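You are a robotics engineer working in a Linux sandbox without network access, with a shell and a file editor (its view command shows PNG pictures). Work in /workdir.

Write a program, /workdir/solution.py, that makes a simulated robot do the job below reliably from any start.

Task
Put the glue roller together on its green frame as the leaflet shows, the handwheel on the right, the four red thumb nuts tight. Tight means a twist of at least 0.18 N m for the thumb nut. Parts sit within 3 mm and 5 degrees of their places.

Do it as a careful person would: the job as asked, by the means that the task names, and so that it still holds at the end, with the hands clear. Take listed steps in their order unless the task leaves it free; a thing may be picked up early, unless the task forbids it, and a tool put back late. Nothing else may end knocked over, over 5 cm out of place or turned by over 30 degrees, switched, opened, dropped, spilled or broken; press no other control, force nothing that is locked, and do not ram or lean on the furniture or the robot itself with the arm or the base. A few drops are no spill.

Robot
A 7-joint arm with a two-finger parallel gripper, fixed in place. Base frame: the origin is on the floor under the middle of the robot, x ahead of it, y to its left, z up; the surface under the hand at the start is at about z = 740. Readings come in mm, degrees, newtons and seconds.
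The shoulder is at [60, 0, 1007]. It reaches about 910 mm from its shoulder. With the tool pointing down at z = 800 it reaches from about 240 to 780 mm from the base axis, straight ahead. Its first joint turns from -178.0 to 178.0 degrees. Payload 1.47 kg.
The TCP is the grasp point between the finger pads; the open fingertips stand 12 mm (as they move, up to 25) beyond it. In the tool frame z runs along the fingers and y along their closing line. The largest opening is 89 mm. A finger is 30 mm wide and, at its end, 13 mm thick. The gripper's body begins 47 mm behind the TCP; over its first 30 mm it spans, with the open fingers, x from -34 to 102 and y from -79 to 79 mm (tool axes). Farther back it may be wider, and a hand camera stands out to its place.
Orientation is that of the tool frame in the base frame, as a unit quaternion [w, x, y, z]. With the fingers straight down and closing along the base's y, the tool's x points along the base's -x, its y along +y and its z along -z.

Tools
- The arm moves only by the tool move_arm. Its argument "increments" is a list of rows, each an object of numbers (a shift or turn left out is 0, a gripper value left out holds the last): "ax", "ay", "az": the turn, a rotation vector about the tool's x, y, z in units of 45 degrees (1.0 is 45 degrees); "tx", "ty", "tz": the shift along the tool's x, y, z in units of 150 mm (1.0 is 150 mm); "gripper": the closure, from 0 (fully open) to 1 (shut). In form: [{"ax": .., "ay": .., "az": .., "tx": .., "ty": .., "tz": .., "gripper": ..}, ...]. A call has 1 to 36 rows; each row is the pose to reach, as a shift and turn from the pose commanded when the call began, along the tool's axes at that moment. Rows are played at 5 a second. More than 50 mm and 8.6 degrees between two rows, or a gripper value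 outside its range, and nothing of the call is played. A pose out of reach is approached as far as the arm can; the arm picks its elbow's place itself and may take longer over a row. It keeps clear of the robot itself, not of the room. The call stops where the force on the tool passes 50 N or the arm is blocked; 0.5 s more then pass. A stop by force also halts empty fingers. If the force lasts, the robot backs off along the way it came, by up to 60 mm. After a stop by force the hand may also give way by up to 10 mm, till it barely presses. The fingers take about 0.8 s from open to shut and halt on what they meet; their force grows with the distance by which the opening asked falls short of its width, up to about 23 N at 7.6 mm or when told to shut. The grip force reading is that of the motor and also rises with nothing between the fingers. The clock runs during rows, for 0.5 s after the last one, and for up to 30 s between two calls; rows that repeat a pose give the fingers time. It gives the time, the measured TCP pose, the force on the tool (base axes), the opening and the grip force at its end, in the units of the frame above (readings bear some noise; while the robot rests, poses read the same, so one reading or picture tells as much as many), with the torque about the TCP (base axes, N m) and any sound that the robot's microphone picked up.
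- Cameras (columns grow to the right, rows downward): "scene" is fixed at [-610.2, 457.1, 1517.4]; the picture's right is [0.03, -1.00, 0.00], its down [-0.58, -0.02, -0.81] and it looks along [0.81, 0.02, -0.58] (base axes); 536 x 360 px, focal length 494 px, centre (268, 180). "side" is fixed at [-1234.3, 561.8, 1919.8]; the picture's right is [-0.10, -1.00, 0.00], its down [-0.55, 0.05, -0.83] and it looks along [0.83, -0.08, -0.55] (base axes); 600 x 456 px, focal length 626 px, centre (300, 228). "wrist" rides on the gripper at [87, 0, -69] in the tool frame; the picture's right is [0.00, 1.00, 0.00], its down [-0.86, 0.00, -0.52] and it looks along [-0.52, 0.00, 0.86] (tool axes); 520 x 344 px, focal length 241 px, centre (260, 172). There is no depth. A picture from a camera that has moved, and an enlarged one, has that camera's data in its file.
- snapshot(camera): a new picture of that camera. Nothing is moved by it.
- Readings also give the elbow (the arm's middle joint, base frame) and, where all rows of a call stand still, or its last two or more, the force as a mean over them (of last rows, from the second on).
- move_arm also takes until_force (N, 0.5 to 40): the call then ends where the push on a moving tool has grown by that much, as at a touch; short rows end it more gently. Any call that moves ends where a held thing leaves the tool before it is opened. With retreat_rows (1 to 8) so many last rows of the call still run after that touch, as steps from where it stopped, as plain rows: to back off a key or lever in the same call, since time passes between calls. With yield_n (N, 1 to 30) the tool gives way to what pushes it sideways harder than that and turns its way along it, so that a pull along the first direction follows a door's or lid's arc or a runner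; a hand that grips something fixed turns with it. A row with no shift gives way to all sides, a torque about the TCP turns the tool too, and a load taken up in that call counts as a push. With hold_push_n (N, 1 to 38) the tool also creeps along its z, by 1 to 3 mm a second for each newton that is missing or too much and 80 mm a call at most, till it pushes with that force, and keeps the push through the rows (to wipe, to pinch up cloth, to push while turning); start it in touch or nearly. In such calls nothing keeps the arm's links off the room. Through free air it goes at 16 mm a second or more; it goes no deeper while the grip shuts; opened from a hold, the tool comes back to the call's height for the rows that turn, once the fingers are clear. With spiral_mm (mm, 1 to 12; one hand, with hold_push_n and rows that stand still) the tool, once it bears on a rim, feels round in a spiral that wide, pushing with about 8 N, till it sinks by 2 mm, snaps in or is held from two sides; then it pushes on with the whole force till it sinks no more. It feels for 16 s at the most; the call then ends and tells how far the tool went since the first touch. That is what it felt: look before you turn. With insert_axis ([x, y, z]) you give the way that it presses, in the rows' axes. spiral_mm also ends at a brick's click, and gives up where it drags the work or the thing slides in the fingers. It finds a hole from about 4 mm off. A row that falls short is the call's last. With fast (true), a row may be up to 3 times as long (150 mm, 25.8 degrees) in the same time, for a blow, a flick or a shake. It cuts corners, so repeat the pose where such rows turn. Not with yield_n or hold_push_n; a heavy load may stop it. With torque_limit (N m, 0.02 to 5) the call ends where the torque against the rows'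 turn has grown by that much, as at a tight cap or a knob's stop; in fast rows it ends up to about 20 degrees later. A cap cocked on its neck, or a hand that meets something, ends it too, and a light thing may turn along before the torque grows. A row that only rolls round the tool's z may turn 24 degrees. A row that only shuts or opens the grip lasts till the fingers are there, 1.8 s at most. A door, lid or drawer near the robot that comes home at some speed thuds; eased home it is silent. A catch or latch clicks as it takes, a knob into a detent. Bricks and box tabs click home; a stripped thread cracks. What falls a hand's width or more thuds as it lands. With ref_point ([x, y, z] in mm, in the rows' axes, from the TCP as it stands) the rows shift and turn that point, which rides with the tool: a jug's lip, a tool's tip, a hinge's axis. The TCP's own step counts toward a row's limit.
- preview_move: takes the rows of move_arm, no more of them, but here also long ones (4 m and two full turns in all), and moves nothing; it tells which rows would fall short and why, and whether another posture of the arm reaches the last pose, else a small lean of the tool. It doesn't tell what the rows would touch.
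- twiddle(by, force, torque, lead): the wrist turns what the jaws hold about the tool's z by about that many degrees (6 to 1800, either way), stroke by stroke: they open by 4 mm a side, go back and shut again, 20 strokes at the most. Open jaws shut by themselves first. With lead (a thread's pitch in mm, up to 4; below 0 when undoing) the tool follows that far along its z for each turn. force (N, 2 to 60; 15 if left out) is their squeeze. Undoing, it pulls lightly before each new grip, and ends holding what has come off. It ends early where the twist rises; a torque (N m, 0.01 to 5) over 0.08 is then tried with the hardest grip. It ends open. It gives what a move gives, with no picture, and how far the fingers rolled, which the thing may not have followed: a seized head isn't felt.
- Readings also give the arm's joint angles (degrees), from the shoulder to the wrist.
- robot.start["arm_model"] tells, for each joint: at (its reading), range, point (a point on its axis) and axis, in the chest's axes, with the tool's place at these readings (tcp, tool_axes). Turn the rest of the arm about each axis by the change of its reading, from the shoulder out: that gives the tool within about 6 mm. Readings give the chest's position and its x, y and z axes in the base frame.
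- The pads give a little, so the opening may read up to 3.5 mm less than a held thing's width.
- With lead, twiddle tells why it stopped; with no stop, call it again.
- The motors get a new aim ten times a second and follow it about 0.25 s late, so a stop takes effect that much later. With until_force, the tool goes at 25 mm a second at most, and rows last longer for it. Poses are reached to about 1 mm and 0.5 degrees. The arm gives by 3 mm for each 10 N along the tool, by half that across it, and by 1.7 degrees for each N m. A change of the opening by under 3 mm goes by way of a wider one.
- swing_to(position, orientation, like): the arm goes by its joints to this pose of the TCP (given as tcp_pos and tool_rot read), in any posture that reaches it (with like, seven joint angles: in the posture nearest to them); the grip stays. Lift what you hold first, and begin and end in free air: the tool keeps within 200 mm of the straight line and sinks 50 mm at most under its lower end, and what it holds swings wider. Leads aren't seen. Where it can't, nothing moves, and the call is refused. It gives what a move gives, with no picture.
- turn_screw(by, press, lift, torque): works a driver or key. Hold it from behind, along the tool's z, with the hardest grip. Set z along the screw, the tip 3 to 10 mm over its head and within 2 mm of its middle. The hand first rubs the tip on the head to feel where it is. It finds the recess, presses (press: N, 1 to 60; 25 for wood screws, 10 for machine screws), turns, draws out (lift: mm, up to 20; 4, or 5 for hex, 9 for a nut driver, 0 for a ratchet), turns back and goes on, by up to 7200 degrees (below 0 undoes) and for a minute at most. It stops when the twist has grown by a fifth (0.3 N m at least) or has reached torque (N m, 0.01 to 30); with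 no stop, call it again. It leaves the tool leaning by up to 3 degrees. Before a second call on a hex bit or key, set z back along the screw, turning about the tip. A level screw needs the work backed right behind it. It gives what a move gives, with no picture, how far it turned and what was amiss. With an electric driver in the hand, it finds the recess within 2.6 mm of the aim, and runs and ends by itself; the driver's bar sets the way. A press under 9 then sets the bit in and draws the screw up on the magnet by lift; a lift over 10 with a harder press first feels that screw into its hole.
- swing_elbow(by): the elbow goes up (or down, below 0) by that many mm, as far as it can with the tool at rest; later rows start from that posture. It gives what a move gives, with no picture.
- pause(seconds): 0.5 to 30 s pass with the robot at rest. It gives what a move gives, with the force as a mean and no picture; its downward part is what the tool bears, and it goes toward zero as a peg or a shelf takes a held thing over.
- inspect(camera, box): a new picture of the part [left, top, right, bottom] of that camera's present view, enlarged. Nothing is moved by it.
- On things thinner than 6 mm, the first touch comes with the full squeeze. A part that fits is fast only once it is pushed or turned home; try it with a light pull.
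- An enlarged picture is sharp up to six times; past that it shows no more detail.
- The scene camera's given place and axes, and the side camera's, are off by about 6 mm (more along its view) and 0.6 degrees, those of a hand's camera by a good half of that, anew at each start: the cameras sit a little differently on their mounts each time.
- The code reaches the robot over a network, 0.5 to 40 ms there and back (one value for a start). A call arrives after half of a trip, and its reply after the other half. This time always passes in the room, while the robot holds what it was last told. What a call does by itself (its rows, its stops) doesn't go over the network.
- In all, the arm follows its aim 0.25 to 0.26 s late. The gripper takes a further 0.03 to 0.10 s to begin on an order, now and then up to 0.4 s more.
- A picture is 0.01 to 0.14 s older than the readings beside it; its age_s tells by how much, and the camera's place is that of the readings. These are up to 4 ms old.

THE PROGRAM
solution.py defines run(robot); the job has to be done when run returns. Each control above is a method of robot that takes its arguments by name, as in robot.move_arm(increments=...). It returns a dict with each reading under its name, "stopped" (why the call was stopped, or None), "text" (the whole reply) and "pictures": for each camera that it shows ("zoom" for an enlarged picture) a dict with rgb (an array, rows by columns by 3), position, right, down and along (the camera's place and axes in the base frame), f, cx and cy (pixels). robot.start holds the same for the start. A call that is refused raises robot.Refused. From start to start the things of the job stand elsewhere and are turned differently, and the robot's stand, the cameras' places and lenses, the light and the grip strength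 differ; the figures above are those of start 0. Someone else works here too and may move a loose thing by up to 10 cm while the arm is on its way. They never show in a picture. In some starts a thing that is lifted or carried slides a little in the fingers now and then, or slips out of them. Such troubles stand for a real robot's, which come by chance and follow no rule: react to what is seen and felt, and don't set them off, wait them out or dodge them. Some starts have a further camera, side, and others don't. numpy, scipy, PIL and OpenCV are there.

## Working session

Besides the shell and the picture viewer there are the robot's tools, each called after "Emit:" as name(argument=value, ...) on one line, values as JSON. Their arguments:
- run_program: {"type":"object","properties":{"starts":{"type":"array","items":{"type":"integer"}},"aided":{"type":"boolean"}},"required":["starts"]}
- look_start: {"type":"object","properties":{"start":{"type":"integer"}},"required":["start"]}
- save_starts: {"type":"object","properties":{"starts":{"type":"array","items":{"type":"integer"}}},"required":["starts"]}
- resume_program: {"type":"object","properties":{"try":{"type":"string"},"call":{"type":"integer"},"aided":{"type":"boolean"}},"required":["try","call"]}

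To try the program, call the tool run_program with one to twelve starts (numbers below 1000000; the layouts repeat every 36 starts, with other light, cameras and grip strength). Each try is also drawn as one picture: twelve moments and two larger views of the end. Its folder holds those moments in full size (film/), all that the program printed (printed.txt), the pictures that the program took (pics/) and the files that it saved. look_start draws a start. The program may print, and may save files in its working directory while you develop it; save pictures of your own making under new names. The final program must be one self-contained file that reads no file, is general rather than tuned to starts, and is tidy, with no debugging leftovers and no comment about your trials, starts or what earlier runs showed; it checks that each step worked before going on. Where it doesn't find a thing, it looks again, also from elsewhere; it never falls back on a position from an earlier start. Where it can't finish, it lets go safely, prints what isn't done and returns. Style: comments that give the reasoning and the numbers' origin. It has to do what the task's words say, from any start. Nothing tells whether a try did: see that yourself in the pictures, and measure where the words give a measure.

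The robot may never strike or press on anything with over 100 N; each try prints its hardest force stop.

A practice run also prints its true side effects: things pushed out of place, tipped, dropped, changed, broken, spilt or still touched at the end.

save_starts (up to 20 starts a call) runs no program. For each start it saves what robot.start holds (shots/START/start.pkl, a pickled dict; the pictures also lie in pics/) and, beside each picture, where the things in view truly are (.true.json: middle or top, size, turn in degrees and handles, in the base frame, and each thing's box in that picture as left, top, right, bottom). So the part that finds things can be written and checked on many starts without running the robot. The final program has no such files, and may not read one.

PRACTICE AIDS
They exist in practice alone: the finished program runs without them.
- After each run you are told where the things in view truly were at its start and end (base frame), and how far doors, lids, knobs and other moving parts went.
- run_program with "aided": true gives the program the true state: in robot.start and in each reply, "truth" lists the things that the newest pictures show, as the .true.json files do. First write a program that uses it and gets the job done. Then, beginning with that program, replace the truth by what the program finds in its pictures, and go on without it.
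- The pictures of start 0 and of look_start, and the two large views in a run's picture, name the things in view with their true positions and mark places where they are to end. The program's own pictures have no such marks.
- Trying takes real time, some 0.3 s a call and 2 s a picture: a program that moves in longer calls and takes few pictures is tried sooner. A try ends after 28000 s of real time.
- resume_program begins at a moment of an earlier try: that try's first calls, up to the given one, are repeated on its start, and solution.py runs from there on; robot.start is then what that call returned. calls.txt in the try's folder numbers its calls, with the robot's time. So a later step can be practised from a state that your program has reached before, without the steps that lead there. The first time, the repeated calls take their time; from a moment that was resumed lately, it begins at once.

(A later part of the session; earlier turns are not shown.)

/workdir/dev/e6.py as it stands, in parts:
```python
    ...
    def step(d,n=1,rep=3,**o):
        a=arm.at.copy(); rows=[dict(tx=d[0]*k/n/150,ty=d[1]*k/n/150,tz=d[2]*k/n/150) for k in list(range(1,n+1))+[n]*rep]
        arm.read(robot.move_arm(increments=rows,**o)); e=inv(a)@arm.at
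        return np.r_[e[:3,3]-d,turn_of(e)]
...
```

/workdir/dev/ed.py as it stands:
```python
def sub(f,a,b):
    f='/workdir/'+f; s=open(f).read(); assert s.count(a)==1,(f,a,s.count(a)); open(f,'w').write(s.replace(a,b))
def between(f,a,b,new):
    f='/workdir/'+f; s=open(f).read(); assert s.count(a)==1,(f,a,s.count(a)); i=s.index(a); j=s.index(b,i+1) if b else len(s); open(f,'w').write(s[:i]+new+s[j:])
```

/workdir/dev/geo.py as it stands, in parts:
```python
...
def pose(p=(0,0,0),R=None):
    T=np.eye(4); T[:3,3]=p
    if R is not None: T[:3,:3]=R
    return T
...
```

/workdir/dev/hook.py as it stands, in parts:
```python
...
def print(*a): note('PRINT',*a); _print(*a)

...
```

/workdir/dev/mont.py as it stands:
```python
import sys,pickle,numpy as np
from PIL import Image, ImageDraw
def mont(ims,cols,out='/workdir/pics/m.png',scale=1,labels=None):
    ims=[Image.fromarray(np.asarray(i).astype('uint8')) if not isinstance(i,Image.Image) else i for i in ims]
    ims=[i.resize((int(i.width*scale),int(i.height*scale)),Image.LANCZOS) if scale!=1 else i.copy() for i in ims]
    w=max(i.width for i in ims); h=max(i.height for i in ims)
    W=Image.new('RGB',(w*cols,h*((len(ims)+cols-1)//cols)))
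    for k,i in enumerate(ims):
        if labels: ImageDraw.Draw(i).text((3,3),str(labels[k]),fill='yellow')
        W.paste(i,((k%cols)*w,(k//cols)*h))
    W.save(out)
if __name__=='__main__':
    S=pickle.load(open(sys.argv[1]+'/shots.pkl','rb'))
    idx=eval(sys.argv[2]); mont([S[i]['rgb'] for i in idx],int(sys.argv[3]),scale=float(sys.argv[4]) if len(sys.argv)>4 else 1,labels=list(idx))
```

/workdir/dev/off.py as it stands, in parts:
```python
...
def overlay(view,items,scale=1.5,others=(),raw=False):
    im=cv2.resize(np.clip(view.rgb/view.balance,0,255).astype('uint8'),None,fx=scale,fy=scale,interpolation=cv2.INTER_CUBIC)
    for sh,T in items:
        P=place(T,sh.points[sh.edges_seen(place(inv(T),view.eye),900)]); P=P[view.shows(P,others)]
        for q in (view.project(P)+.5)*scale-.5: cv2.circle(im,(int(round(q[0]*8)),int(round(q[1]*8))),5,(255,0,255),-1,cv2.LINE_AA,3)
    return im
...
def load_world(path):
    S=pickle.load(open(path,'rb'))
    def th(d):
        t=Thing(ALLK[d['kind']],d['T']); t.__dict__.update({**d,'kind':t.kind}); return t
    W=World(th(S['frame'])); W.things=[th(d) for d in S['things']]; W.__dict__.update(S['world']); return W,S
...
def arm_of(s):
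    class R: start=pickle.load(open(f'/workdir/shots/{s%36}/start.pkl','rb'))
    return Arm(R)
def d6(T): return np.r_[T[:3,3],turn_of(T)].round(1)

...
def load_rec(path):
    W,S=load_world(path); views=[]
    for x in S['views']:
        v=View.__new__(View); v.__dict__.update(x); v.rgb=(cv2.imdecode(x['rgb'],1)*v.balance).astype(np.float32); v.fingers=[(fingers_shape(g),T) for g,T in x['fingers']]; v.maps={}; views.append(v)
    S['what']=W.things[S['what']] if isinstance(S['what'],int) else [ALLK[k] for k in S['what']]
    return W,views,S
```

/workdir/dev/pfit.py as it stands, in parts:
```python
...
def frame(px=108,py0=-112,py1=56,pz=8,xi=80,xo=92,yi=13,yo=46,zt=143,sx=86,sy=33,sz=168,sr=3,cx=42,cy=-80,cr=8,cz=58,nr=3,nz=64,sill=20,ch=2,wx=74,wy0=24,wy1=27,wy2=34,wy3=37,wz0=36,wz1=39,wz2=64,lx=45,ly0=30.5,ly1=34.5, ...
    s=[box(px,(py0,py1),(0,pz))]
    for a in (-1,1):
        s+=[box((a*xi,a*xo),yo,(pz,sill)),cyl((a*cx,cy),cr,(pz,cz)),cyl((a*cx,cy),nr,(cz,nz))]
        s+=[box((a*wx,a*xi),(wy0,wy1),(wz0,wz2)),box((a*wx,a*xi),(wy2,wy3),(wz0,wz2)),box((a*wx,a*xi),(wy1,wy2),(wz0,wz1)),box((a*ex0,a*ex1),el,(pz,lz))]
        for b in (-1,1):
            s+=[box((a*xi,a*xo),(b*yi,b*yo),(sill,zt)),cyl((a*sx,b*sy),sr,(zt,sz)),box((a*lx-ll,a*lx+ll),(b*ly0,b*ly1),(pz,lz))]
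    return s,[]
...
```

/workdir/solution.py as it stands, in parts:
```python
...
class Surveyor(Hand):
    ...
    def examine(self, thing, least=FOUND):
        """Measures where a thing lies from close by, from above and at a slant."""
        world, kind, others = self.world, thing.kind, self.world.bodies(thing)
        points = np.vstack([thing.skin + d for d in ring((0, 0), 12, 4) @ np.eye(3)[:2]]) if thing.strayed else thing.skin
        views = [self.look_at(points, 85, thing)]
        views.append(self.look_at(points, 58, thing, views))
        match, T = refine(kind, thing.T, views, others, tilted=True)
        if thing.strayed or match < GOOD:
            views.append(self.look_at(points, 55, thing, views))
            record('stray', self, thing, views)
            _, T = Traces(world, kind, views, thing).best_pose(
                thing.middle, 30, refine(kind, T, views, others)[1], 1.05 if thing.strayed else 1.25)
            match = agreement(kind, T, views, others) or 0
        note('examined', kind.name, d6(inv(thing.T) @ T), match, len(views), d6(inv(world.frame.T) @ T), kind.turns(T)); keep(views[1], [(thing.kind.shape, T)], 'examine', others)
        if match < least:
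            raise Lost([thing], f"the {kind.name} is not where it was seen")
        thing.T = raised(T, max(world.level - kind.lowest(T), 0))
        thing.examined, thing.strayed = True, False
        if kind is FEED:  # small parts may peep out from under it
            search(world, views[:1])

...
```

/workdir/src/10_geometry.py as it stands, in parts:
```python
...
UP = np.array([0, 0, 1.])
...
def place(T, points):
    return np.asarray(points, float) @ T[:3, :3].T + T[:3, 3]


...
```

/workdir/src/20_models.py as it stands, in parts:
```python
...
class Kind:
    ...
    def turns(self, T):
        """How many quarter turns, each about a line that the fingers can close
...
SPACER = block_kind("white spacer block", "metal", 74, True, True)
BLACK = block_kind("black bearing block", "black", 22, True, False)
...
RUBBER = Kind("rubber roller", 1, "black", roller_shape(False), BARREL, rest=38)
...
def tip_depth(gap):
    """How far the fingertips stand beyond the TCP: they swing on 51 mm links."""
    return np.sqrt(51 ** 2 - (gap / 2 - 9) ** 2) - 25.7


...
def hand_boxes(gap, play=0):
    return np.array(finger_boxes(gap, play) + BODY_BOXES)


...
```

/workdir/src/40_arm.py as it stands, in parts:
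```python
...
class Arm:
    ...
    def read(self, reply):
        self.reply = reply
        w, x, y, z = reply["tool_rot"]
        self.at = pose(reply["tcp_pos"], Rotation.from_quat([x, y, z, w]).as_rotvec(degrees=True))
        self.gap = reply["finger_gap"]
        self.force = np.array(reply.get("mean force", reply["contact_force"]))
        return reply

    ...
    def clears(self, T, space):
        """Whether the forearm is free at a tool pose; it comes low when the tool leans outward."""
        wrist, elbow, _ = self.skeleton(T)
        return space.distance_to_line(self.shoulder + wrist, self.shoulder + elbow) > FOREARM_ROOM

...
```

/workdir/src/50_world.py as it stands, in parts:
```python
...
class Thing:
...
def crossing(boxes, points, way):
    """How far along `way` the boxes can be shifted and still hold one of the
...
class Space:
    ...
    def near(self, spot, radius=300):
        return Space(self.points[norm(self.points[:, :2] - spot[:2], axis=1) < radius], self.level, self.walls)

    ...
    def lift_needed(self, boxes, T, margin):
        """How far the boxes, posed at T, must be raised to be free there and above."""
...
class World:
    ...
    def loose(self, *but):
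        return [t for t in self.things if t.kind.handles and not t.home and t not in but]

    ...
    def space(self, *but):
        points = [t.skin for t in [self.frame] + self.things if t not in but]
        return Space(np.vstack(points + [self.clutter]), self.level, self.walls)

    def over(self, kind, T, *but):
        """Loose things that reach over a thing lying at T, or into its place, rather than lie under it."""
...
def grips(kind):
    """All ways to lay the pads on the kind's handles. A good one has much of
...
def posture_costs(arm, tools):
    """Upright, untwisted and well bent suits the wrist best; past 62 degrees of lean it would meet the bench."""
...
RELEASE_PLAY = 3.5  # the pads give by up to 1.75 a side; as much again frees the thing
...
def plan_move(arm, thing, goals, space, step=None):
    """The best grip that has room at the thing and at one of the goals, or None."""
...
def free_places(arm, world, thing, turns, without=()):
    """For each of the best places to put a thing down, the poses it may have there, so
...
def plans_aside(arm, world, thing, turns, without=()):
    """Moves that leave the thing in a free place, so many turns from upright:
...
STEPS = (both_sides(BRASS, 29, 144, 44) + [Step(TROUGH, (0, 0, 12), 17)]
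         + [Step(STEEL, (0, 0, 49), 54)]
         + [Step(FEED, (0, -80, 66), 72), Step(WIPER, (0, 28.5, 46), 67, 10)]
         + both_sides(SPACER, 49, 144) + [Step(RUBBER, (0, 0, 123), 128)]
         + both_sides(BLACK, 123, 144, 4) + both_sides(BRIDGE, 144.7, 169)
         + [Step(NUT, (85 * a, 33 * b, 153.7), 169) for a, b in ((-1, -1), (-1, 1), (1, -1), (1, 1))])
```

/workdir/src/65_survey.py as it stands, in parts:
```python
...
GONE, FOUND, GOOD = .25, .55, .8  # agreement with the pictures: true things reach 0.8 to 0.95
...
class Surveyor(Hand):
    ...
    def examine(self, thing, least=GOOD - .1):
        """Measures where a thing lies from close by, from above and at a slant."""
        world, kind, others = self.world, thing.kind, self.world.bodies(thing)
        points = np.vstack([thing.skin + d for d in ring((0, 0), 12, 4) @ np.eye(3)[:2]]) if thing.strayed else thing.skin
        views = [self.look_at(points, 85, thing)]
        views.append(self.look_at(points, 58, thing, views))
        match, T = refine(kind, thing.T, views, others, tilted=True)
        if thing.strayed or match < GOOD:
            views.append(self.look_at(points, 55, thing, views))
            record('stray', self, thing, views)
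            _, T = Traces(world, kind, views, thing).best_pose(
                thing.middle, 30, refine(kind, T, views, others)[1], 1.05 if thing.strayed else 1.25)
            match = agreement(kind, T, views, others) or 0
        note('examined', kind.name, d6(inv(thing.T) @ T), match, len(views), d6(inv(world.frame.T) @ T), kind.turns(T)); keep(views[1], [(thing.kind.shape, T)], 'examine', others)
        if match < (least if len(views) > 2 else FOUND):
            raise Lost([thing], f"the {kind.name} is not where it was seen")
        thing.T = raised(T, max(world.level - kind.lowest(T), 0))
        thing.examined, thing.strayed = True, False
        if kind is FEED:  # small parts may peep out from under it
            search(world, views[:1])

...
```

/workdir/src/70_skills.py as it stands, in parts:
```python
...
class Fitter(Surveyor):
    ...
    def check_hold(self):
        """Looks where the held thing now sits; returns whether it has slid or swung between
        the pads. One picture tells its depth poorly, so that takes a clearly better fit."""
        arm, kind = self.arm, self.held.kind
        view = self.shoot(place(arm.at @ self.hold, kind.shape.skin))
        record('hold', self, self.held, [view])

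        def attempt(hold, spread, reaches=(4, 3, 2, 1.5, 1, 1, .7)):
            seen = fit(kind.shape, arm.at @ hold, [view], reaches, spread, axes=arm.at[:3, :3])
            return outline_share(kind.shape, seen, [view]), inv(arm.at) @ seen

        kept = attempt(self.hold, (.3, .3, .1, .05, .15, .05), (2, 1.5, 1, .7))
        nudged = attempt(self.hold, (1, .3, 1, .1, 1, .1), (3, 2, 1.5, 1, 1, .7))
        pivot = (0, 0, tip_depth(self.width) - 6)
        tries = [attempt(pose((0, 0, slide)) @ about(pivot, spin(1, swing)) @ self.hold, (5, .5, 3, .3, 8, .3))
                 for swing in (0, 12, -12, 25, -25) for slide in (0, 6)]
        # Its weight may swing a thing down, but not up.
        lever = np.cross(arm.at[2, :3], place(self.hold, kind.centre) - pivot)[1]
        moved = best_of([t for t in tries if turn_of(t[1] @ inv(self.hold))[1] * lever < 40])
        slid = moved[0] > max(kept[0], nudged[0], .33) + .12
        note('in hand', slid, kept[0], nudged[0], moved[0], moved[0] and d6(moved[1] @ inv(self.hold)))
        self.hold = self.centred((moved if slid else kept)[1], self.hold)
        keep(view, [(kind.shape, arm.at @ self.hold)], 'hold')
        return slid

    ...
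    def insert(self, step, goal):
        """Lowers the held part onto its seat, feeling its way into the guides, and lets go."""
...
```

```bash
cd /workdir && cat > /tmp/e.py <<'E'
exec(open('dev/ed.py').read())
sub('src/65_survey.py',"        if match < (least if len(views) > 2 else FOUND):\n","        if match < least:\n")
sub('src/70_skills.py',"* lever < 40])","* lever > -40])")
E
python3 /tmp/e.py
cat > dev/why.py <<'E'
from off import *
def why(arm,W,th,without=()):
    kind=th.kind; options,tools,costs=grips(kind); space=W.space(th,*without); here=space.near(th.T[:3,3])
    pc=posture_costs(arm,th.T@tools); ok=np.flatnonzero(np.isfinite(pc))
    free=[];nc=0
    for i in ok:
        g=options[i]; T=th.T@g.T; slant=int(abs(T[2,1])*8)
        if here.free(hand_boxes(g.width,2+slant),T,1) and not crossing(hand_boxes(g.width+4)+[-1,1],place(inv(g.T),kind.shape.skin),-UP):
            if arm.clears(T,space): free.append(i)
            else: nc+=1
    lean=lambda i:round(np.degrees(np.arccos(-(th.T@tools[i])[2,2])))
    print(kind.name,d6(inv(W.frame.T)@th.T),'turns',kind.turns(th.T),'grips',len(options),'reachable',len(ok),Counter((options[i].width,lean(i)//10*10) for i in ok).most_common(12),'\n   free',len(free),'forearm',nc,Counter((options[i].width,lean(i)) for i in free))
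    print('   shoulder in frame',place(inv(W.frame.T),arm.shoulder),'near:',[(t.kind.name[:10],place(inv(W.frame.T),t.middle).round().tolist()) for t in W.things if t is not th and norm(t.middle-th.middle)<170])
    return free
if __name__=='__main__':
  for s,name in ((98,'spacer'),(107,'wiper'),(63,'wiper'),(112,'black'),(84,'brass')):
    d=f'/workdir/runs/023_start{s}'; W,views,S=load_rec(sorted(glob.glob(d+'/rec*_stray.pkl'))[-1 if s!=84 else 1]); th=S['what']
    print('==',s); why(arm_of(s),W,th)
E
cd dev && time python3 why.py
```

```text
== 98
white spacer block [182.   67.1   9.7 -70.1 -68.8 -70.1] turns 1 grips 20494 reachable 2171 [((74, 20), 308), ((74, 10), 308), ((74, 30), 297), ((74, 40), 200), ((34, 10), 173), ((74, 0), 154), ((74, 50), 140), ((74, 60), 135), ((34, 20), 132), ((34, 0), 112), ((34, 30), 97), ((34, 40), 60)] 
   free 172 forearm 0 Counter({(34, 10): 46, (34, 30): 33, (34, 20): 30, (34, 0): 20, (74, 40): 12, (34, 40): 10, (74, 30): 9, (74, 20): 6, (74, 10): 4, (74, 50): 2})
   shoulder in frame [ 111.62 -568.33  266.96] near: [('bridge bar', [335.0, 99.0, 21.0]), ('thumb nut', [252.0, 188.0, 8.0]), ('thumb nut', [164.0, 142.0, 8.0]), ('brass bear', [85.0, 0.0, 39.0]), ('black bear', [207.0, 130.0, 11.0]), ('thumb nut', [191.0, 40.0, 8.0]), ('thumb nut', [135.0, 81.0, 8.0])]
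== 107
orange wiper bar [   0.2   97.5    8.     0.    -0.  -179.8] turns 0 grips 15808 reachable 2580 [((6, 10), 588), ((6, 20), 500), ((6, 30), 416), ((6, 40), 316), ((6, 0), 294), ((6, 50), 268), ((6, 60), 198)] 
   free 1091 forearm 0 Counter({(6, 10): 348, (6, 20): 268, (6, 30): 182, (6, 0): 168, (6, 40): 62, (6, 50): 41, (6, 60): 22})
   shoulder in frame [ 212.71 -516.95  267.61] near: [('glue troug', [0.0, 0.0, 26.0]), ('steel glue', [12.0, 0.0, 49.0]), ('thumb nut', [115.0, 93.0, 9.0]), ('thumb nut', [149.0, 20.0, 9.0]), ('brass bear', [-85.0, 0.0, 39.0]), ('black bear', [97.0, 168.0, 11.0]), ("wiper bar'", [0.0, 120.0, 7.0]), ('brass bear', [85.0, 0.0, 39.0])]
== 63
orange wiper bar [ -9.7  98.8   8.   -0.    0.  178.1] turns 0 grips 15808 reachable 3124 [((6, 10), 588), ((6, 20), 588), ((6, 30), 584), ((6, 40), 450), ((6, 50), 368), ((6, 0), 294), ((6, 60), 252)] 
   free 1261 forearm 0 Counter({(6, 10): 406, (6, 20): 330, (6, 30): 222, (6, 0): 204, (6, 40): 75, (6, 50): 18, (6, 60): 6})
   shoulder in frame [ 162.5  -467.18  267.39] near: [('steel glue', [12.0, 0.0, 49.0]), ('thumb nut', [88.0, 188.0, 8.0]), ('thumb nut', [23.0, 229.0, 8.0]), ('brass bear', [85.0, 0.0, 39.0]), ('brass bear', [-85.0, 0.0, 39.0]), ("wiper bar'", [-0.0, 119.0, 7.0]), ('glue troug', [-0.0, -0.0, 26.0])]
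== 112
black bearing block [ 99.2 111.1   0.   -0.   -0.  117.3] turns 0 grips 14448 reachable 2286 [((20, 10), 308), ((20, 20), 304), ((20, 30), 193), ((34, 10), 189), ((20, 0), 154), ((20, 60), 144), ((20, 40), 142), ((20, 50), 140), ((34, 20), 137), ((34, 30), 122), ((34, 60), 121), ((34, 50), 118)] 
   free 148 forearm 0 Counter({(20, 20): 48, (20, 30): 34, (20, 10): 34, (34, 10): 11, (20, 0): 10, (34, 0): 10, (34, 20): 1})
   shoulder in frame [  61.65 -518.06  267.3 ] near: [('orange wip', [-0.0, 28.0, 63.0]), ('white spac', [85.0, 0.0, 86.0]), ('thumb nut', [124.0, 117.0, 9.0]), ('brass bear', [85.0, 0.0, 39.0]), ('thumb nut', [133.0, 190.0, 9.0]), ('thumb nut', [169.0, 30.0, 9.0]), ('thumb nut', [156.0, -36.0, 9.0]), ("wiper bar'", [-0.0, 119.0, 8.0]), ('glue troug', [0.0, 0.0, 26.0]), ('steel glue', [12.0, 0.0, 49.0])]Traceback (most recent call last):
  File "/workdir/dev/why.py", line 17, in <module>
    d=f'/workdir/runs/023_start{s}'; W,views,S=load_rec(sorted(glob.glob(d+'/rec*_stray.pkl'))[-1 if s!=84 else 1]); th=S['what']
                                                        ~~~~~~~~~~~~~~~~~~~~~~~~~~~~~~~~~~~~~~^^^^^^^^^^^^^^^^^^^^
IndexError: list index out of range

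real	0m30.229s
user	0m28.766s
sys	0m1.331s
```

```bash
cd /workdir && dev/L 023_start112 190 | grep -A14 -m1 '== black'; echo; dev/L 023_start112 190 | grep -B12 -m1 'no room' ; echo; dev/L 023_start107 190 | grep -B5 -m1 'no room';  dev/L 023_start63 190 | grep -B3 -m1 'no room'; dev/L 023_start84 210 | grep -A9 -m1 'GO FAILED'
```

```text
== black 1124.0
examined black [0.2, -0.8, -0.0, 0.0, -0.0, 0.6] 0.96 2 [69.4, 78.5, -0.0, -0.0, -0.0, 132.8] 0
plan black seat 11.67 5 20
last look [-0.1, -0.4, -0.0, 0.0, 0.0, 0.2] 0.95
DROP black top [69.3, 74.8, 208.8, 1.3, 7.3, 132.6]
SOUND heard: thud
PRINT black: the black slipped out of the fingers
examined black [0.2, -0.3, -0.9, 0.3, 0.5, -179.9] 0.93 3 [99.3, 111.7, -0.8, -0.1, 0.3, -62.7] 0
FIND ['black'] -> [('black', [99.3, 111.7, 0.2, -0.1, 0.3, -62.7])]
examined black [0.1, -0.3, -0.0, -0.0, -0.0, 0.3] 0.84 2 [214.7, -56.9, -0.0, -0.0, -0.0, 138.9] 0
plan black seat 6.49 8 20
last look [0.2, -0.6, -0.0, 0.0, 0.0, 0.0] 0.94
in hand False 0.93 [0.4, 0.4, 0.1, -0.0, -0.1, 0.0] 0.98 [-0.7, 0.3, 1.4, -0.2, -0.4, -0.0]
fall 0.0
down [0.1, -0.2, 0.6, 0.0, -0.0, 0.0] [-0.64 0.35 0.8 ]

SOUND heard: thud
PRINT black: the black slipped out of the fingers
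examined black [0.2, -0.3, -0.9, 0.3, 0.5, -179.9] 0.93 3 [99.3, 111.7, -0.8, -0.1, 0.3, -62.7] 0
FIND ['black'] -> [('black', [99.3, 111.7, 0.2, -0.1, 0.3, -62.7])]
examined black [0.1, -0.3, -0.0, -0.0, -0.0, 0.3] 0.84 2 [214.7, -56.9, -0.0, -0.0, -0.0, 138.9] 0
plan black seat 6.49 8 20
last look [0.2, -0.6, -0.0, 0.0, 0.0, 0.0] 0.94
in hand False 0.93 [0.4, 0.4, 0.1, -0.0, -0.1, 0.0] 0.98 [-0.7, 0.3, 1.4, -0.2, -0.4, -0.0]
fall 0.0
down [0.1, -0.2, 0.6, 0.0, -0.0, 0.0] [-0.64 0.35 0.8 ]
seat [-0.5, 0.4, -0.3, 0.2, 0.4, 0.2] 0.97 2
== black 1280.8
PRINT black: there is no room to take hold of the black and seat it

DROP orange wiper bar top [7.3, 94.1, 199.8, -3.7, 7.3, -179.6]
PRINT orange wiper bar: the orange wiper bar slipped out of the fingers
suspects [(856, [0.3, 102.6, 10.4]), (837, [0.1, 102.5, 10.1])]
examined orange wiper bar [-0.0, -2.0, 33.7, -176.0, -0.0, 0.1] 0.97 3 [0.3, 69.7, 2.8, -76.3, -0.2, -0.1] 2
FIND ['orange wiper bar'] -> [('orange wiper bar', [0.3, 69.7, 3.0, -76.3, -0.2, -0.1])]
PRINT orange wiper bar: there is no room to take hold of the orange wiper bar and seat it
PRINT orange wiper bar: the orange wiper bar slipped out of the fingers
examined orange wiper bar [0.0, -5.6, 3.5, -103.8, -0.4, -0.3] 0.97 3 [-9.5, 104.4, 11.5, -1.8, -140.6, 110.2] 2
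FIND ['orange wiper bar'] -> [('orange wiper bar', [-9.5, 104.4, 11.5, -1.8, -140.6, 110.2])]
PRINT orange wiper bar: there is no room to take hold of the orange wiper bar and seat it
GO FAILED row 1: the held thing left the tool from [372. 221.89 971.27] ((225.03), ([-0.07, 0.09, -0. ])) to [371.85 221.79 856.05] ((225.03), ([-0.02, 0.06, -0. ])) posture Posture(stretch=(0.49), twist=(-9.66
PRINT brass: row 1: the held thing left the tool
suspects []
suspects []
suspects []
FIND ['brass'] -> []
plan brass aside 25.74 8 34
last look [1.0, 0.3, 0.0, -0.0, -0.0, 0.0] 0.95
STOP stopped in row 9: the arm was blocked (hand on something outside) gap 49.9 [438.7 598.1 837.8]
PRINT brass: the fingers met something on the way to the brass
```

```bash
cd /workdir/dev && cat > why2.py <<'E'
from why import *
s=112; d=f'/workdir/runs/023_start{s}'; W,S=load_world(d+'/state10.pkl'); arm=arm_of(s); step=STEPS[10]
th=[t for t in W.loose() if t.kind is BLACK][0]; free=why(arm,W,th)
seat=W.frame.T@pose(step.seat)
print('over',W.over(BLACK,th.T,th),W.over(BLACK,seat,th))
t0=time.time(); print(plan_move(arm,th,[seat@S for S in BLACK.symmetries],W.space(th),step),time.time()-t0)
pl=free_places(arm,W,th,0); print([(place(inv(W.frame.T),g[0][:3,3]).round(),len(g)) for g in pl])
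for p in plans_aside(arm,W,th,0):
    a=Thing(BLACK,p.goal); q=plan_move(arm,a,[seat@S for S in BLACK.symmetries],W.space(th),step); print(d6(inv(W.frame.T)@p.goal),p.cost,q and q.cost,time.time()-t0)
print([(t.kind.name,d6(inv(W.frame.T)@t.T)) for t in W.things if t.home and t.kind in(SPACER,BLACK,RUBBER)])
options,tools,costs=grips(BLACK); sp=W.space(th).near(seat[:3,3])
for S in BLACK.symmetries:
    pc=posture_costs(arm,seat@S@tools); ok=np.flatnonzero(np.isfinite(pc)); L=np.array([sp.lift_needed(hand_boxes(options[i].width,RELEASE_PLAY),seat@S@tools[i],1.5) for i in ok])
    print(len(ok),(L<=4).sum(),Counter((options[i].width,round(np.degrees(np.arccos(-tools[i][2,2]))),round(tools[i][2,3]-tip_depth(options[i].width))) for i in ok[L<=4]))
E
python3 why2.py
```

```text
black bearing block [ 99.3 111.7   0.2  -0.1   0.3 -62.7] turns 0 grips 14448 reachable 2282 [((20, 10), 308), ((20, 20), 304), ((20, 30), 191), ((34, 10), 189), ((20, 0), 154), ((20, 60), 144), ((20, 40), 142), ((20, 50), 140), ((34, 20), 135), ((34, 30), 122), ((34, 60), 121), ((34, 50), 118)] 
   free 150 forearm 0 Counter({(20, 20): 48, (20, 10): 38, (20, 30): 32, (34, 10): 11, (20, 0): 10, (34, 0): 10, (34, 20): 1})
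   shoulder in frame [  61.65 -518.06  267.3 ] near: [('orange wip', [-0.0, 28.0, 63.0]), ('white spac', [85.0, 0.0, 86.0]), ('thumb nut', [124.0, 117.0, 9.0]), ('brass bear', [85.0, 0.0, 39.0]), ('thumb nut', [133.0, 190.0, 9.0]), ('thumb nut', [169.0, 30.0, 9.0]), ('thumb nut', [156.0, -36.0, 9.0]), ("wiper bar'", [-0.0, 119.0, 8.0]), ('glue troug', [0.0, 0.0, 26.0]), ('steel glue', [12.0, 0.0, 49.0])]
over [<off.Thing object at 0x7f37a2d4df50>] []
<off.Plan object at 0x7f37a2d3e850> 1.4920084476470947
[(array([228.,  92.,   0.]), 12), (array([252.,  20.,   0.]), 12), (array([288., -88.,   0.]), 12), (array([300., -28.,   0.]), 12), (array([ 168., -112.,    0.]), 12), (array([-156.,   68.,    0.]), 12), (array([ 228., -124.,    0.]), 12), (array([216., 152.,   0.]), 12)]
[228.  92.   0.  -0.  -0. -30.] 7.681322988193918 6.456910416965051 3.0108180046081543
[252.  20.   0.  -0.  -0. -30.] 7.674786497685714 6.449490351318062 4.208316802978516
[288. -88.   0.  -0.  -0. -30.] 7.669184833096634 6.442163437768683 5.409517526626587
[300. -28.   0.  -0.  -0. -30.] 7.669790403919224 6.442960066575384 6.6546478271484375
[ 168. -112.    0.   -0.   -0.   -0.] 7.678187971705368 6.456796579226925 7.7262585163116455
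[-156.   68.    0.   -0.   -0.   60.] 7.756055889809546 6.550903462808064 9.0225989818573
[ 228. -124.    0.   -0.   -0.  -30.] 7.671202862545602 6.44532208216373 10.40317416191101
[216. 152.   0.  -0.  -0.  60.] 7.991712458836966 6.811631327610456 12.280726194381714
[228.  92.   0.  -0.  -0.  -0.] 7.681882176006407 6.457981486017636 13.877049922943115
[252.  20.   0.  -0.  -0.  -0.] 7.68871189713454 6.468189698975945 15.47284197807312
[288. -88.   0.  -0.  -0.  -0.] 7.705751768026042 6.495348462822373 17.193835973739624
[300. -28.   0.  -0.  -0.  -0.] 7.7032359692329715 6.48855072123248 19.008131504058838
[ 168. -112.    0.   -0.   -0.  -30.] 7.679337602265721 6.4580997318995434 20.54446315765381
[-156.   68.    0.   -0.   -0.   90.] 7.941976445743044 6.778545144457778 22.511066198349
[ 228. -124.    0.   -0.   -0.   -0.] 7.692138012723094 6.478217524119198 24.037761926651
[216. 152.   0.   0.  -0. -90.] 8.029677431824716 6.85382098742746 26.06465220451355
[('rubber roller', array([  0.,   0., 123.,  -0.,   0., 180.])), ('white spacer block', array([-85.,   0.,  49.,  -0.,  -0.,  -0.])), ('white spacer block', array([ 85.,   0.,  49.,  -0.,   0., 180.])), ('black bearing block', array([-85.,   0., 123.,  -0.,   0., 180.]))]
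2135 418 Counter({(20, 10, 17): 16, (20, 10, 19): 16, (20, 10, 14): 14, (20, 20, 16): 14, (20, 30, 17): 13, (20, 10, 21): 12, (20, 20, 12): 12, (20, 20, 21): 12, (20, 0, 17): 11, (20, 0, 15): 11, (20, 0, 12): 11, (20, 30, 14): 11, (20, 30, 20): 11, (20, 20, 22): 10, (20, 20, 19): 10, (20, 30, 22): 10, (20, 30, 23): 9, (20, 10, 16): 8, (20, 20, 15): 8, (20, 0, 19): 6, (20, 10, 13): 6, (20, 10, 10): 6, (20, 20, 10): 6, (20, 20, 8): 6, (20, 20, 18): 6, (20, 40, 15): 6, (20, 0, 18): 5, (20, 30, 9): 5, (20, 40, 11): 5, (20, 40, 20): 5, (20, 40, 18): 5, (20, 0, 8): 4, (20, 10, 15): 4, (20, 10, 18): 4, (20, 20, 13): 4, (20, 20, 11): 4, (20, 20, 20): 4, (20, 30, 15): 4, (20, 40, 6): 4, (20, 40, 22): 4, (34, 10, 16): 4, (20, 30, 3): 3, (20, 30, 10): 3, (20, 30, 12): 3, (20, 40, 3): 3, (20, 60, -7): 2, (20, 10, 6): 2, (20, 10, 11): 2, (20, 10, 7): 2, (20, 10, 12): 2, (20, 10, 8): 2, (20, 10, 20): 2, (20, 10, 5): 2, (20, 20, 7): 2, (20, 20, 3): 2, (20, 20, 5): 2, (20, 20, 6): 2, (20, 20, 17): 2, (20, 20, 14): 2, (20, 30, 1): 2, (20, 30, 7): 2, (20, 30, 11): 2, (20, 40, -4): 2, (20, 40, 8): 2, (20, 40, 9): 2, (20, 40, 12): 2, (34, 30, 10): 2, (34, 30, 9): 2, (34, 40, 3): 2, (34, 50, 2): 2, (34, 50, 1): 2, (34, 60, -5): 2, (34, 60, 0): 2, (20, 60, -9): 1, (20, 60, -10): 1, (20, 60, -12): 1, (20, 60, -13): 1, (20, 60, -14): 1, (20, 60, -18): 1, (20, 60, -19): 1, (20, 30, 5): 1, (20, 30, 13): 1, (20, 30, 4): 1, (20, 30, 6): 1, (20, 30, 18): 1, (20, 30, 19): 1, (20, 40, 2): 1, (20, 40, -1): 1, (20, 40, 7): 1, (20, 40, 5): 1, (20, 40, 0): 1, (20, 40, 10): 1, (20, 40, 14): 1, (20, 40, 13): 1, (20, 40, 17): 1, (20, 40, 16): 1, (20, 40, 19): 1})
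2135 418 Counter({(20, 10, 17): 16, (20, 10, 19): 16, (20, 10, 14): 14, (20, 20, 16): 14, (20, 30, 17): 13, (20, 10, 21): 12, (20, 20, 12): 12, (20, 20, 21): 12, (20, 0, 17): 11, (20, 0, 15): 11, (20, 0, 12): 11, (20, 30, 14): 11, (20, 30, 20): 11, (20, 20, 22): 10, (20, 20, 19): 10, (20, 30, 22): 10, (20, 30, 23): 9, (20, 10, 16): 8, (20, 20, 15): 8, (20, 0, 19): 6, (20, 10, 13): 6, (20, 10, 10): 6, (20, 20, 10): 6, (20, 20, 8): 6, (20, 20, 18): 6, (20, 40, 15): 6, (20, 0, 18): 5, (20, 30, 9): 5, (20, 40, 11): 5, (20, 40, 20): 5, (20, 40, 18): 5, (20, 0, 8): 4, (20, 10, 15): 4, (20, 10, 18): 4, (20, 20, 13): 4, (20, 20, 11): 4, (20, 20, 20): 4, (20, 30, 15): 4, (20, 40, 6): 4, (20, 40, 22): 4, (34, 10, 16): 4, (20, 30, 3): 3, (20, 30, 10): 3, (20, 30, 12): 3, (20, 40, 3): 3, (20, 10, 6): 2, (20, 10, 11): 2, (20, 10, 7): 2, (20, 10, 12): 2, (20, 10, 8): 2, (20, 10, 20): 2, (20, 10, 5): 2, (20, 20, 7): 2, (20, 20, 3): 2, (20, 20, 5): 2, (20, 20, 6): 2, (20, 20, 17): 2, (20, 20, 14): 2, (20, 30, 1): 2, (20, 30, 7): 2, (20, 30, 11): 2, (20, 40, -4): 2, (20, 40, 8): 2, (20, 40, 9): 2, (20, 40, 12): 2, (20, 60, -7): 2, (34, 60, 0): 2, (34, 60, -5): 2, (34, 50, 2): 2, (34, 50, 1): 2, (34, 40, 3): 2, (34, 30, 10): 2, (34, 30, 9): 2, (20, 30, 5): 1, (20, 30, 13): 1, (20, 30, 4): 1, (20, 30, 6): 1, (20, 30, 18): 1, (20, 30, 19): 1, (20, 40, 2): 1, (20, 40, -1): 1, (20, 40, 7): 1, (20, 40, 5): 1, (20, 40, 0): 1, (20, 40, 10): 1, (20, 40, 14): 1, (20, 40, 13): 1, (20, 40, 17): 1, (20, 40, 16): 1, (20, 40, 19): 1, (20, 60, -9): 1, (20, 60, -10): 1, (20, 60, -12): 1, (20, 60, -13): 1, (20, 60, -14): 1, (20, 60, -18): 1, (20, 60, -19): 1})
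```

```bash
cd /workdir/dev && cat > why2.py <<'E'
from why import *
s=98; d=f'/workdir/runs/023_start{s}'; W,S=load_world(d+'/state7.pkl'); arm=arm_of(s); step=STEPS[7]
th=[t for t in W.loose() if t.kind is SPACER][0]; free=why(arm,W,th)
for t in W.over(SPACER,th.T,th): print('over',t.kind.name,d6(inv(W.frame.T)@t.T),t.examined,t.strayed,[o.kind.name for o in W.over(t.kind,t.T,t)])
t0=time.time()
for p in itertools.islice(plans_aside(arm,W,th,0),3): print(d6(inv(W.frame.T)@p.goal),p.cost,time.time()-t0)
E
python3 why2.py; cd ..; ls runs/023_start107/pics | tail -3; python3 - <<'E'
import sys; sys.path.insert(0,'/workdir/dev')
from off import *
ims=[]
for s in (107,63):
    W,views,S=load_rec(sorted(glob.glob(f'/workdir/runs/023_start{s}/rec*_stray.pkl'))[-1]); ims.append(np.hstack([cv2.resize(overlay(v,[],1),(520,344)) for v in views]))
cv2.imwrite('/workdir/pics/m.png',np.vstack(ims)[...,::-1])
E
```

```text
white spacer block [182.9 141.1   9.7  68.6 -69.7  68.5] turns 1 grips 20494 reachable 2173 [((74, 20), 308), ((74, 10), 308), ((74, 30), 297), ((74, 40), 198), ((34, 10), 173), ((74, 0), 154), ((74, 50), 140), ((74, 60), 138), ((34, 20), 132), ((34, 0), 112), ((34, 30), 97), ((34, 40), 60)] 
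   free 152 forearm 0 Counter({(34, 10): 39, (34, 30): 31, (34, 20): 25, (34, 0): 20, (34, 40): 10, (74, 40): 10, (74, 20): 6, (74, 30): 5, (74, 10): 4, (74, 50): 2})
   shoulder in frame [ 111.62 -568.33  266.96] near: [('bridge bar', [335.0, 99.0, 21.0]), ('thumb nut', [252.0, 188.0, 8.0]), ('thumb nut', [164.0, 142.0, 8.0]), ('brass bear', [85.0, 0.0, 39.0]), ('black bear', [207.0, 130.0, 11.0]), ('thumb nut', [191.0, 40.0, 8.0]), ('thumb nut', [135.0, 81.0, 8.0])]
over thumb nut [164.4 141.9  -0.1  -0.    0.   45.6] False False ['white spacer block']
over black bearing block [206.7 130.4  -0.1   0.    0.  177.2] False False ['white spacer block']
[516. -88.   0.  -0.  -0. 150.] 27.463562246890326 0.6099624633789062
[276.  -4.   0.   0.  -0.  -0.] 27.395031876409686 0.9596083164215088
[216. -28.  -0.   0.  -0.  -0.] 27.367309641669074 1.2920756340026855
721_zoom.png
726_zoom.json
726_zoom.png
```

View /workdir/pics/m.png

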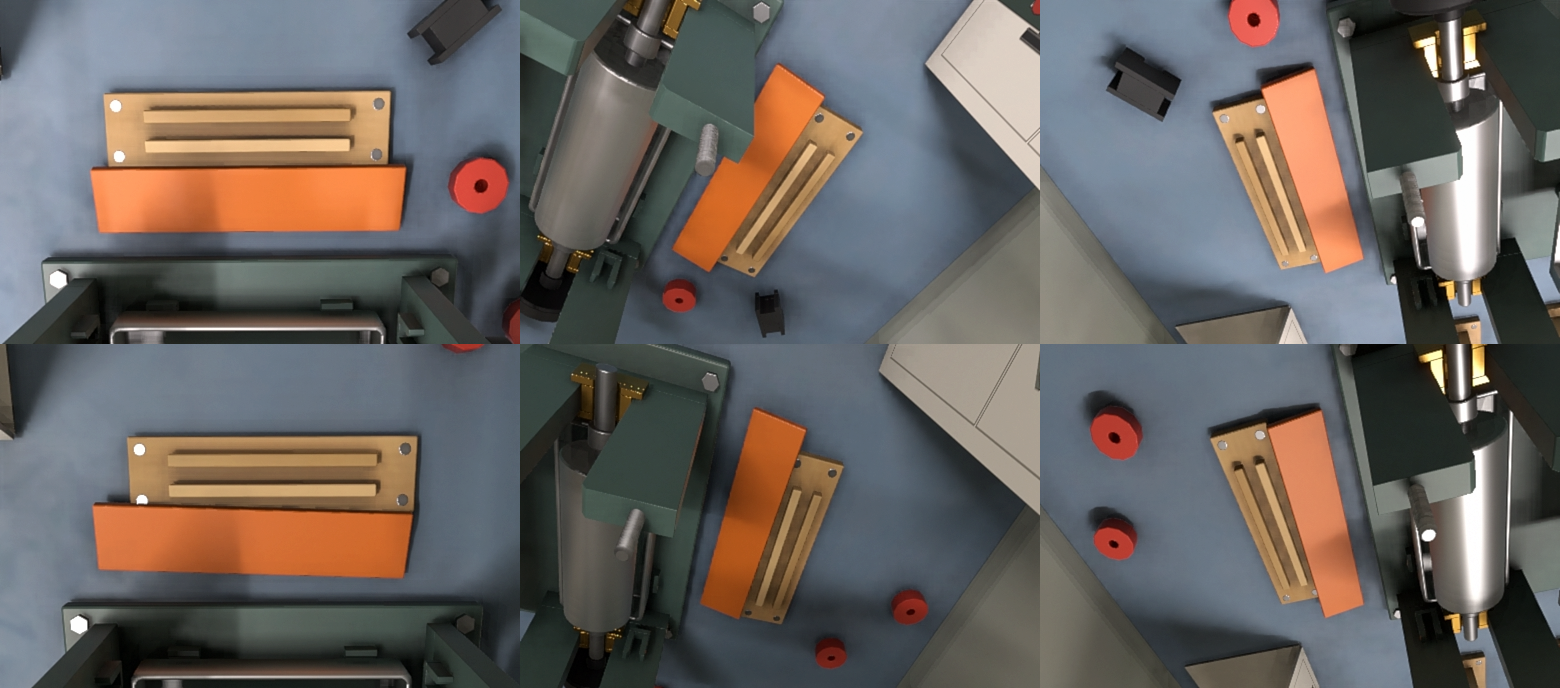

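```bash
cd /workdir && head -c 600 runs/023_start96/calls.txt; echo; ls runs/023_start96 | grep -v '^v[0-9]\|^rec\|^state'; grep -h 'GO FAILED' runs/023_start96/log.txt | sed 's/np.float64//g;s/array//g;s/\(\.[0-9]\)[0-9]*/\1/g' | cut -c1-420 | head -4; grep -n '^elbow\|^==\|GO FAILED' runs/023_start96/log.txt | cut -c1-40 | tail -70 | head -48 | paste - - - -; cat runs/023_start96/pics/000_wrist.json | head -c 600; python3 - <<'E'
import pickle,numpy as np
for s in (24,12,16,0,5):
    S=pickle.load(open(f'/workdir/shots/{s}/start.pkl','rb')); print(s,S['joint angles'],S['tcp_pos'])
print(S['arm_model']['range'])
E
```

```text
1 1.4 s move_arm
2 1.4 s snapshot
3 2.4 s snapshot
4 7.8 s move_arm
5 7.8 s inspect
6 15.8 s move_arm
7 16.7 s swing_elbow
8 16.7 s inspect
9 16.8 s inspect
10 18.8 s move_arm
11 19.8 s swing_elbow
12 19.8 s inspect
13 19.8 s inspect
14 22.2 s move_arm
15 22.3 s inspect
16 22.3 s inspect
17 24.5 s move_arm
18 24.5 s inspect
19 24.5 s inspect
20 26.6 s move_arm
21 26.6 s inspect
22 26.7 s inspect
23 28.6 s move_arm
24 28.6 s inspect
25 28.6 s inspect
26 33.4 s move_arm
27 33.4 s inspect
28 33.4 s inspect
29 35.4 s move_arm
30 36.6 s swing_elbow
31 36.6 s inspect
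32 36.7 s inspect
33 38.6 s move
calls.txt
film
film.png
log.txt
pics
printed.txt
solution.py
GO FAILED the arm was stopped: stopped in row 8: the held thing left the tool; the commanded pose is now the measured one from [466.9 296.0 973.5] ((261.4), ([ 0.0, -0.0, -0.  ])) to [335.7 314.7 973.8] ((224.9), ([-0.0,  0.0, -0.  ])) posture Posture(stretch=(0.6), twist=(3.7), behind=(-22.8), bend=(72.5)) at [335.3 313.9 973.4] ((225.0), ([0.1, 0.0, 0.  ])) [38.8, -10.2, 9.4, 126.7, 1.8, 63.3, 2.3] [-1.0 -0.2  0.0]
GO FAILED the arm fell short of a pose from [468.   257.4 889.7 ] ((269.9), ([ -0.0, -12.7,   0.  ])) to [482.5 259.7 859.3] ((224.9), ([ -0.0, -39.9,  -0.  ])) posture Posture(stretch=(0.9), twist=(-10.7), behind=(-253.9), bend=(116.9)) at [482.1 255.1 862.6] ((228.9), ([ -0.0, -37.  ,   0.  ])) [175.4, -78.0, -90.9, 69.4, -66.1, 128.6, 20.7] [ 1.9  0.6 -0.4] 35.9
GO FAILED the arm fell short of a pose from [483.1 253.8 876.1] ((228.4), ([ -0.1 , -36.9,  -0.  ])) to [482.5 259.7 859.3] ((224.9), ([ -0.0, -39.9,  -0.  ])) posture Posture(stretch=(0.9), twist=(-10.7), behind=(-253.9), bend=(116.9)) at [483.  253.  873.4] ((227.9), ([ -0.0, -36.8,  -0.  ])) [175.2, -77.1, -90.5, 68.7, -65.1, 129.3, 21.2] [ 0.5  0.7 -0.6] 35.9
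GO FAILED the arm fell short of a pose from [484.4 251.4 885. ] ((227.0), ([ -0.0, -36.8,  -0.  ])) to [482.5 259.7 859.3] ((224.9), ([ -0.0, -39.9,  -0.  ])) posture Posture(stretch=(0.9), twist=(-10.7), behind=(-253.9), bend=(116.9)) at [484.2 250.4 879.9] ((226.3), ([ -0.3, -37.1,  -0.  ])) [175.1, -76.7, -90.4, 67.4, -64.0, 129.8, 22.1] [0.5 0.2 0.4] 35.9
1:elbow 90.48 -> 61.8	2:elbow 93.21 -> 68.75	3:elbow 106.0 -> 25.82	4:elbow 80.34 -> 51.72
5:elbow 72.08 -> 41.22	9:== brass bearing block 75.8	27:== brass bearing block 189.9	36:GO FAILED the arm was stopped: stoppe
38:elbow 106.5 -> 84.64	75:== glue trough 448.5	92:elbow 117.95 -> 51.15	93:elbow 114.59 -> 39.21
94:elbow 113.73 -> 69.03	114:== steel glue roller 715.4	132:== feed table 781.9	142:elbow 110.82 -> 69.96
143:elbow 105.59 -> 29.47	165:== orange wiper bar 936.4	174:elbow 146.33 -> 57.07	175:elbow 81.15 -> 48.77
186:elbow 91.39 -> 63.47	202:== white spacer block 1173.5	234:== white spacer block 1359.1	266:== rubber roller 1582.9
268:elbow 76.37 -> 20.83	285:== black bearing block 1647.4	304:elbow 72.91 -> 43.69	305:elbow 157.99 -> 64.18
315:elbow 74.57 -> 55.81	318:== black bearing block 1799.9	329:GO FAILED the arm fell short of a po	332:GO FAILED the arm fell short of a po
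335:GO FAILED the arm fell short of a po	338:GO FAILED the arm fell short of a po	341:GO FAILED the arm fell short of a po	344:GO FAILED the arm fell short of a po
347:GO FAILED the arm fell short of a po	350:GO FAILED the arm fell short of a po	353:GO FAILED the arm fell short of a po	356:GO FAILED the arm fell short of a po
359:GO FAILED the arm fell short of a po	362:GO FAILED the arm fell short of a po	365:GO FAILED the arm fell short of a po	
{"position": [128.7, 389.0, 1191.6], "right": [0.001, 1.0, 0.0027], "down": [0.8561, -0.0022, 0.5168], "along": [0.5168, 0.0018, -0.8561], "f": 241.1, "cx": 260.0, "cy": 172.0, "age_s": 0.018}24 [70.8, -43.7, -46.3, 103.8, -31.5, 106.9, -156.4] [406.6, -62.3, 1159.8]
12 [79.9, -43.5, -41.7, 110.6, -28.1, 103.1, -139.8] [388.7, 49.5, 1143.6]
16 [40.3, -4.1, 0.4, 95.6, 0.0, 88.5, -139.3] [402.7, 294.6, 1124.4]
0 [65.6, -19.2, 0.3, 117.2, 0.1, 82.1, -114.2] [214.9, 345.9, 1083.6]
5 [34.5, 1.3, 2.3, 87.4, -0.1, 91.4, -143.1] [440.6, 285.2, 1137.6]
[[-175.0, 175.0], [-116.0, 118.0], [-175.0, 175.0], [-3.0, 181.0], [-175.0, 175.0], [-95.0, 178.0], [-175.0, 175.0]]
```

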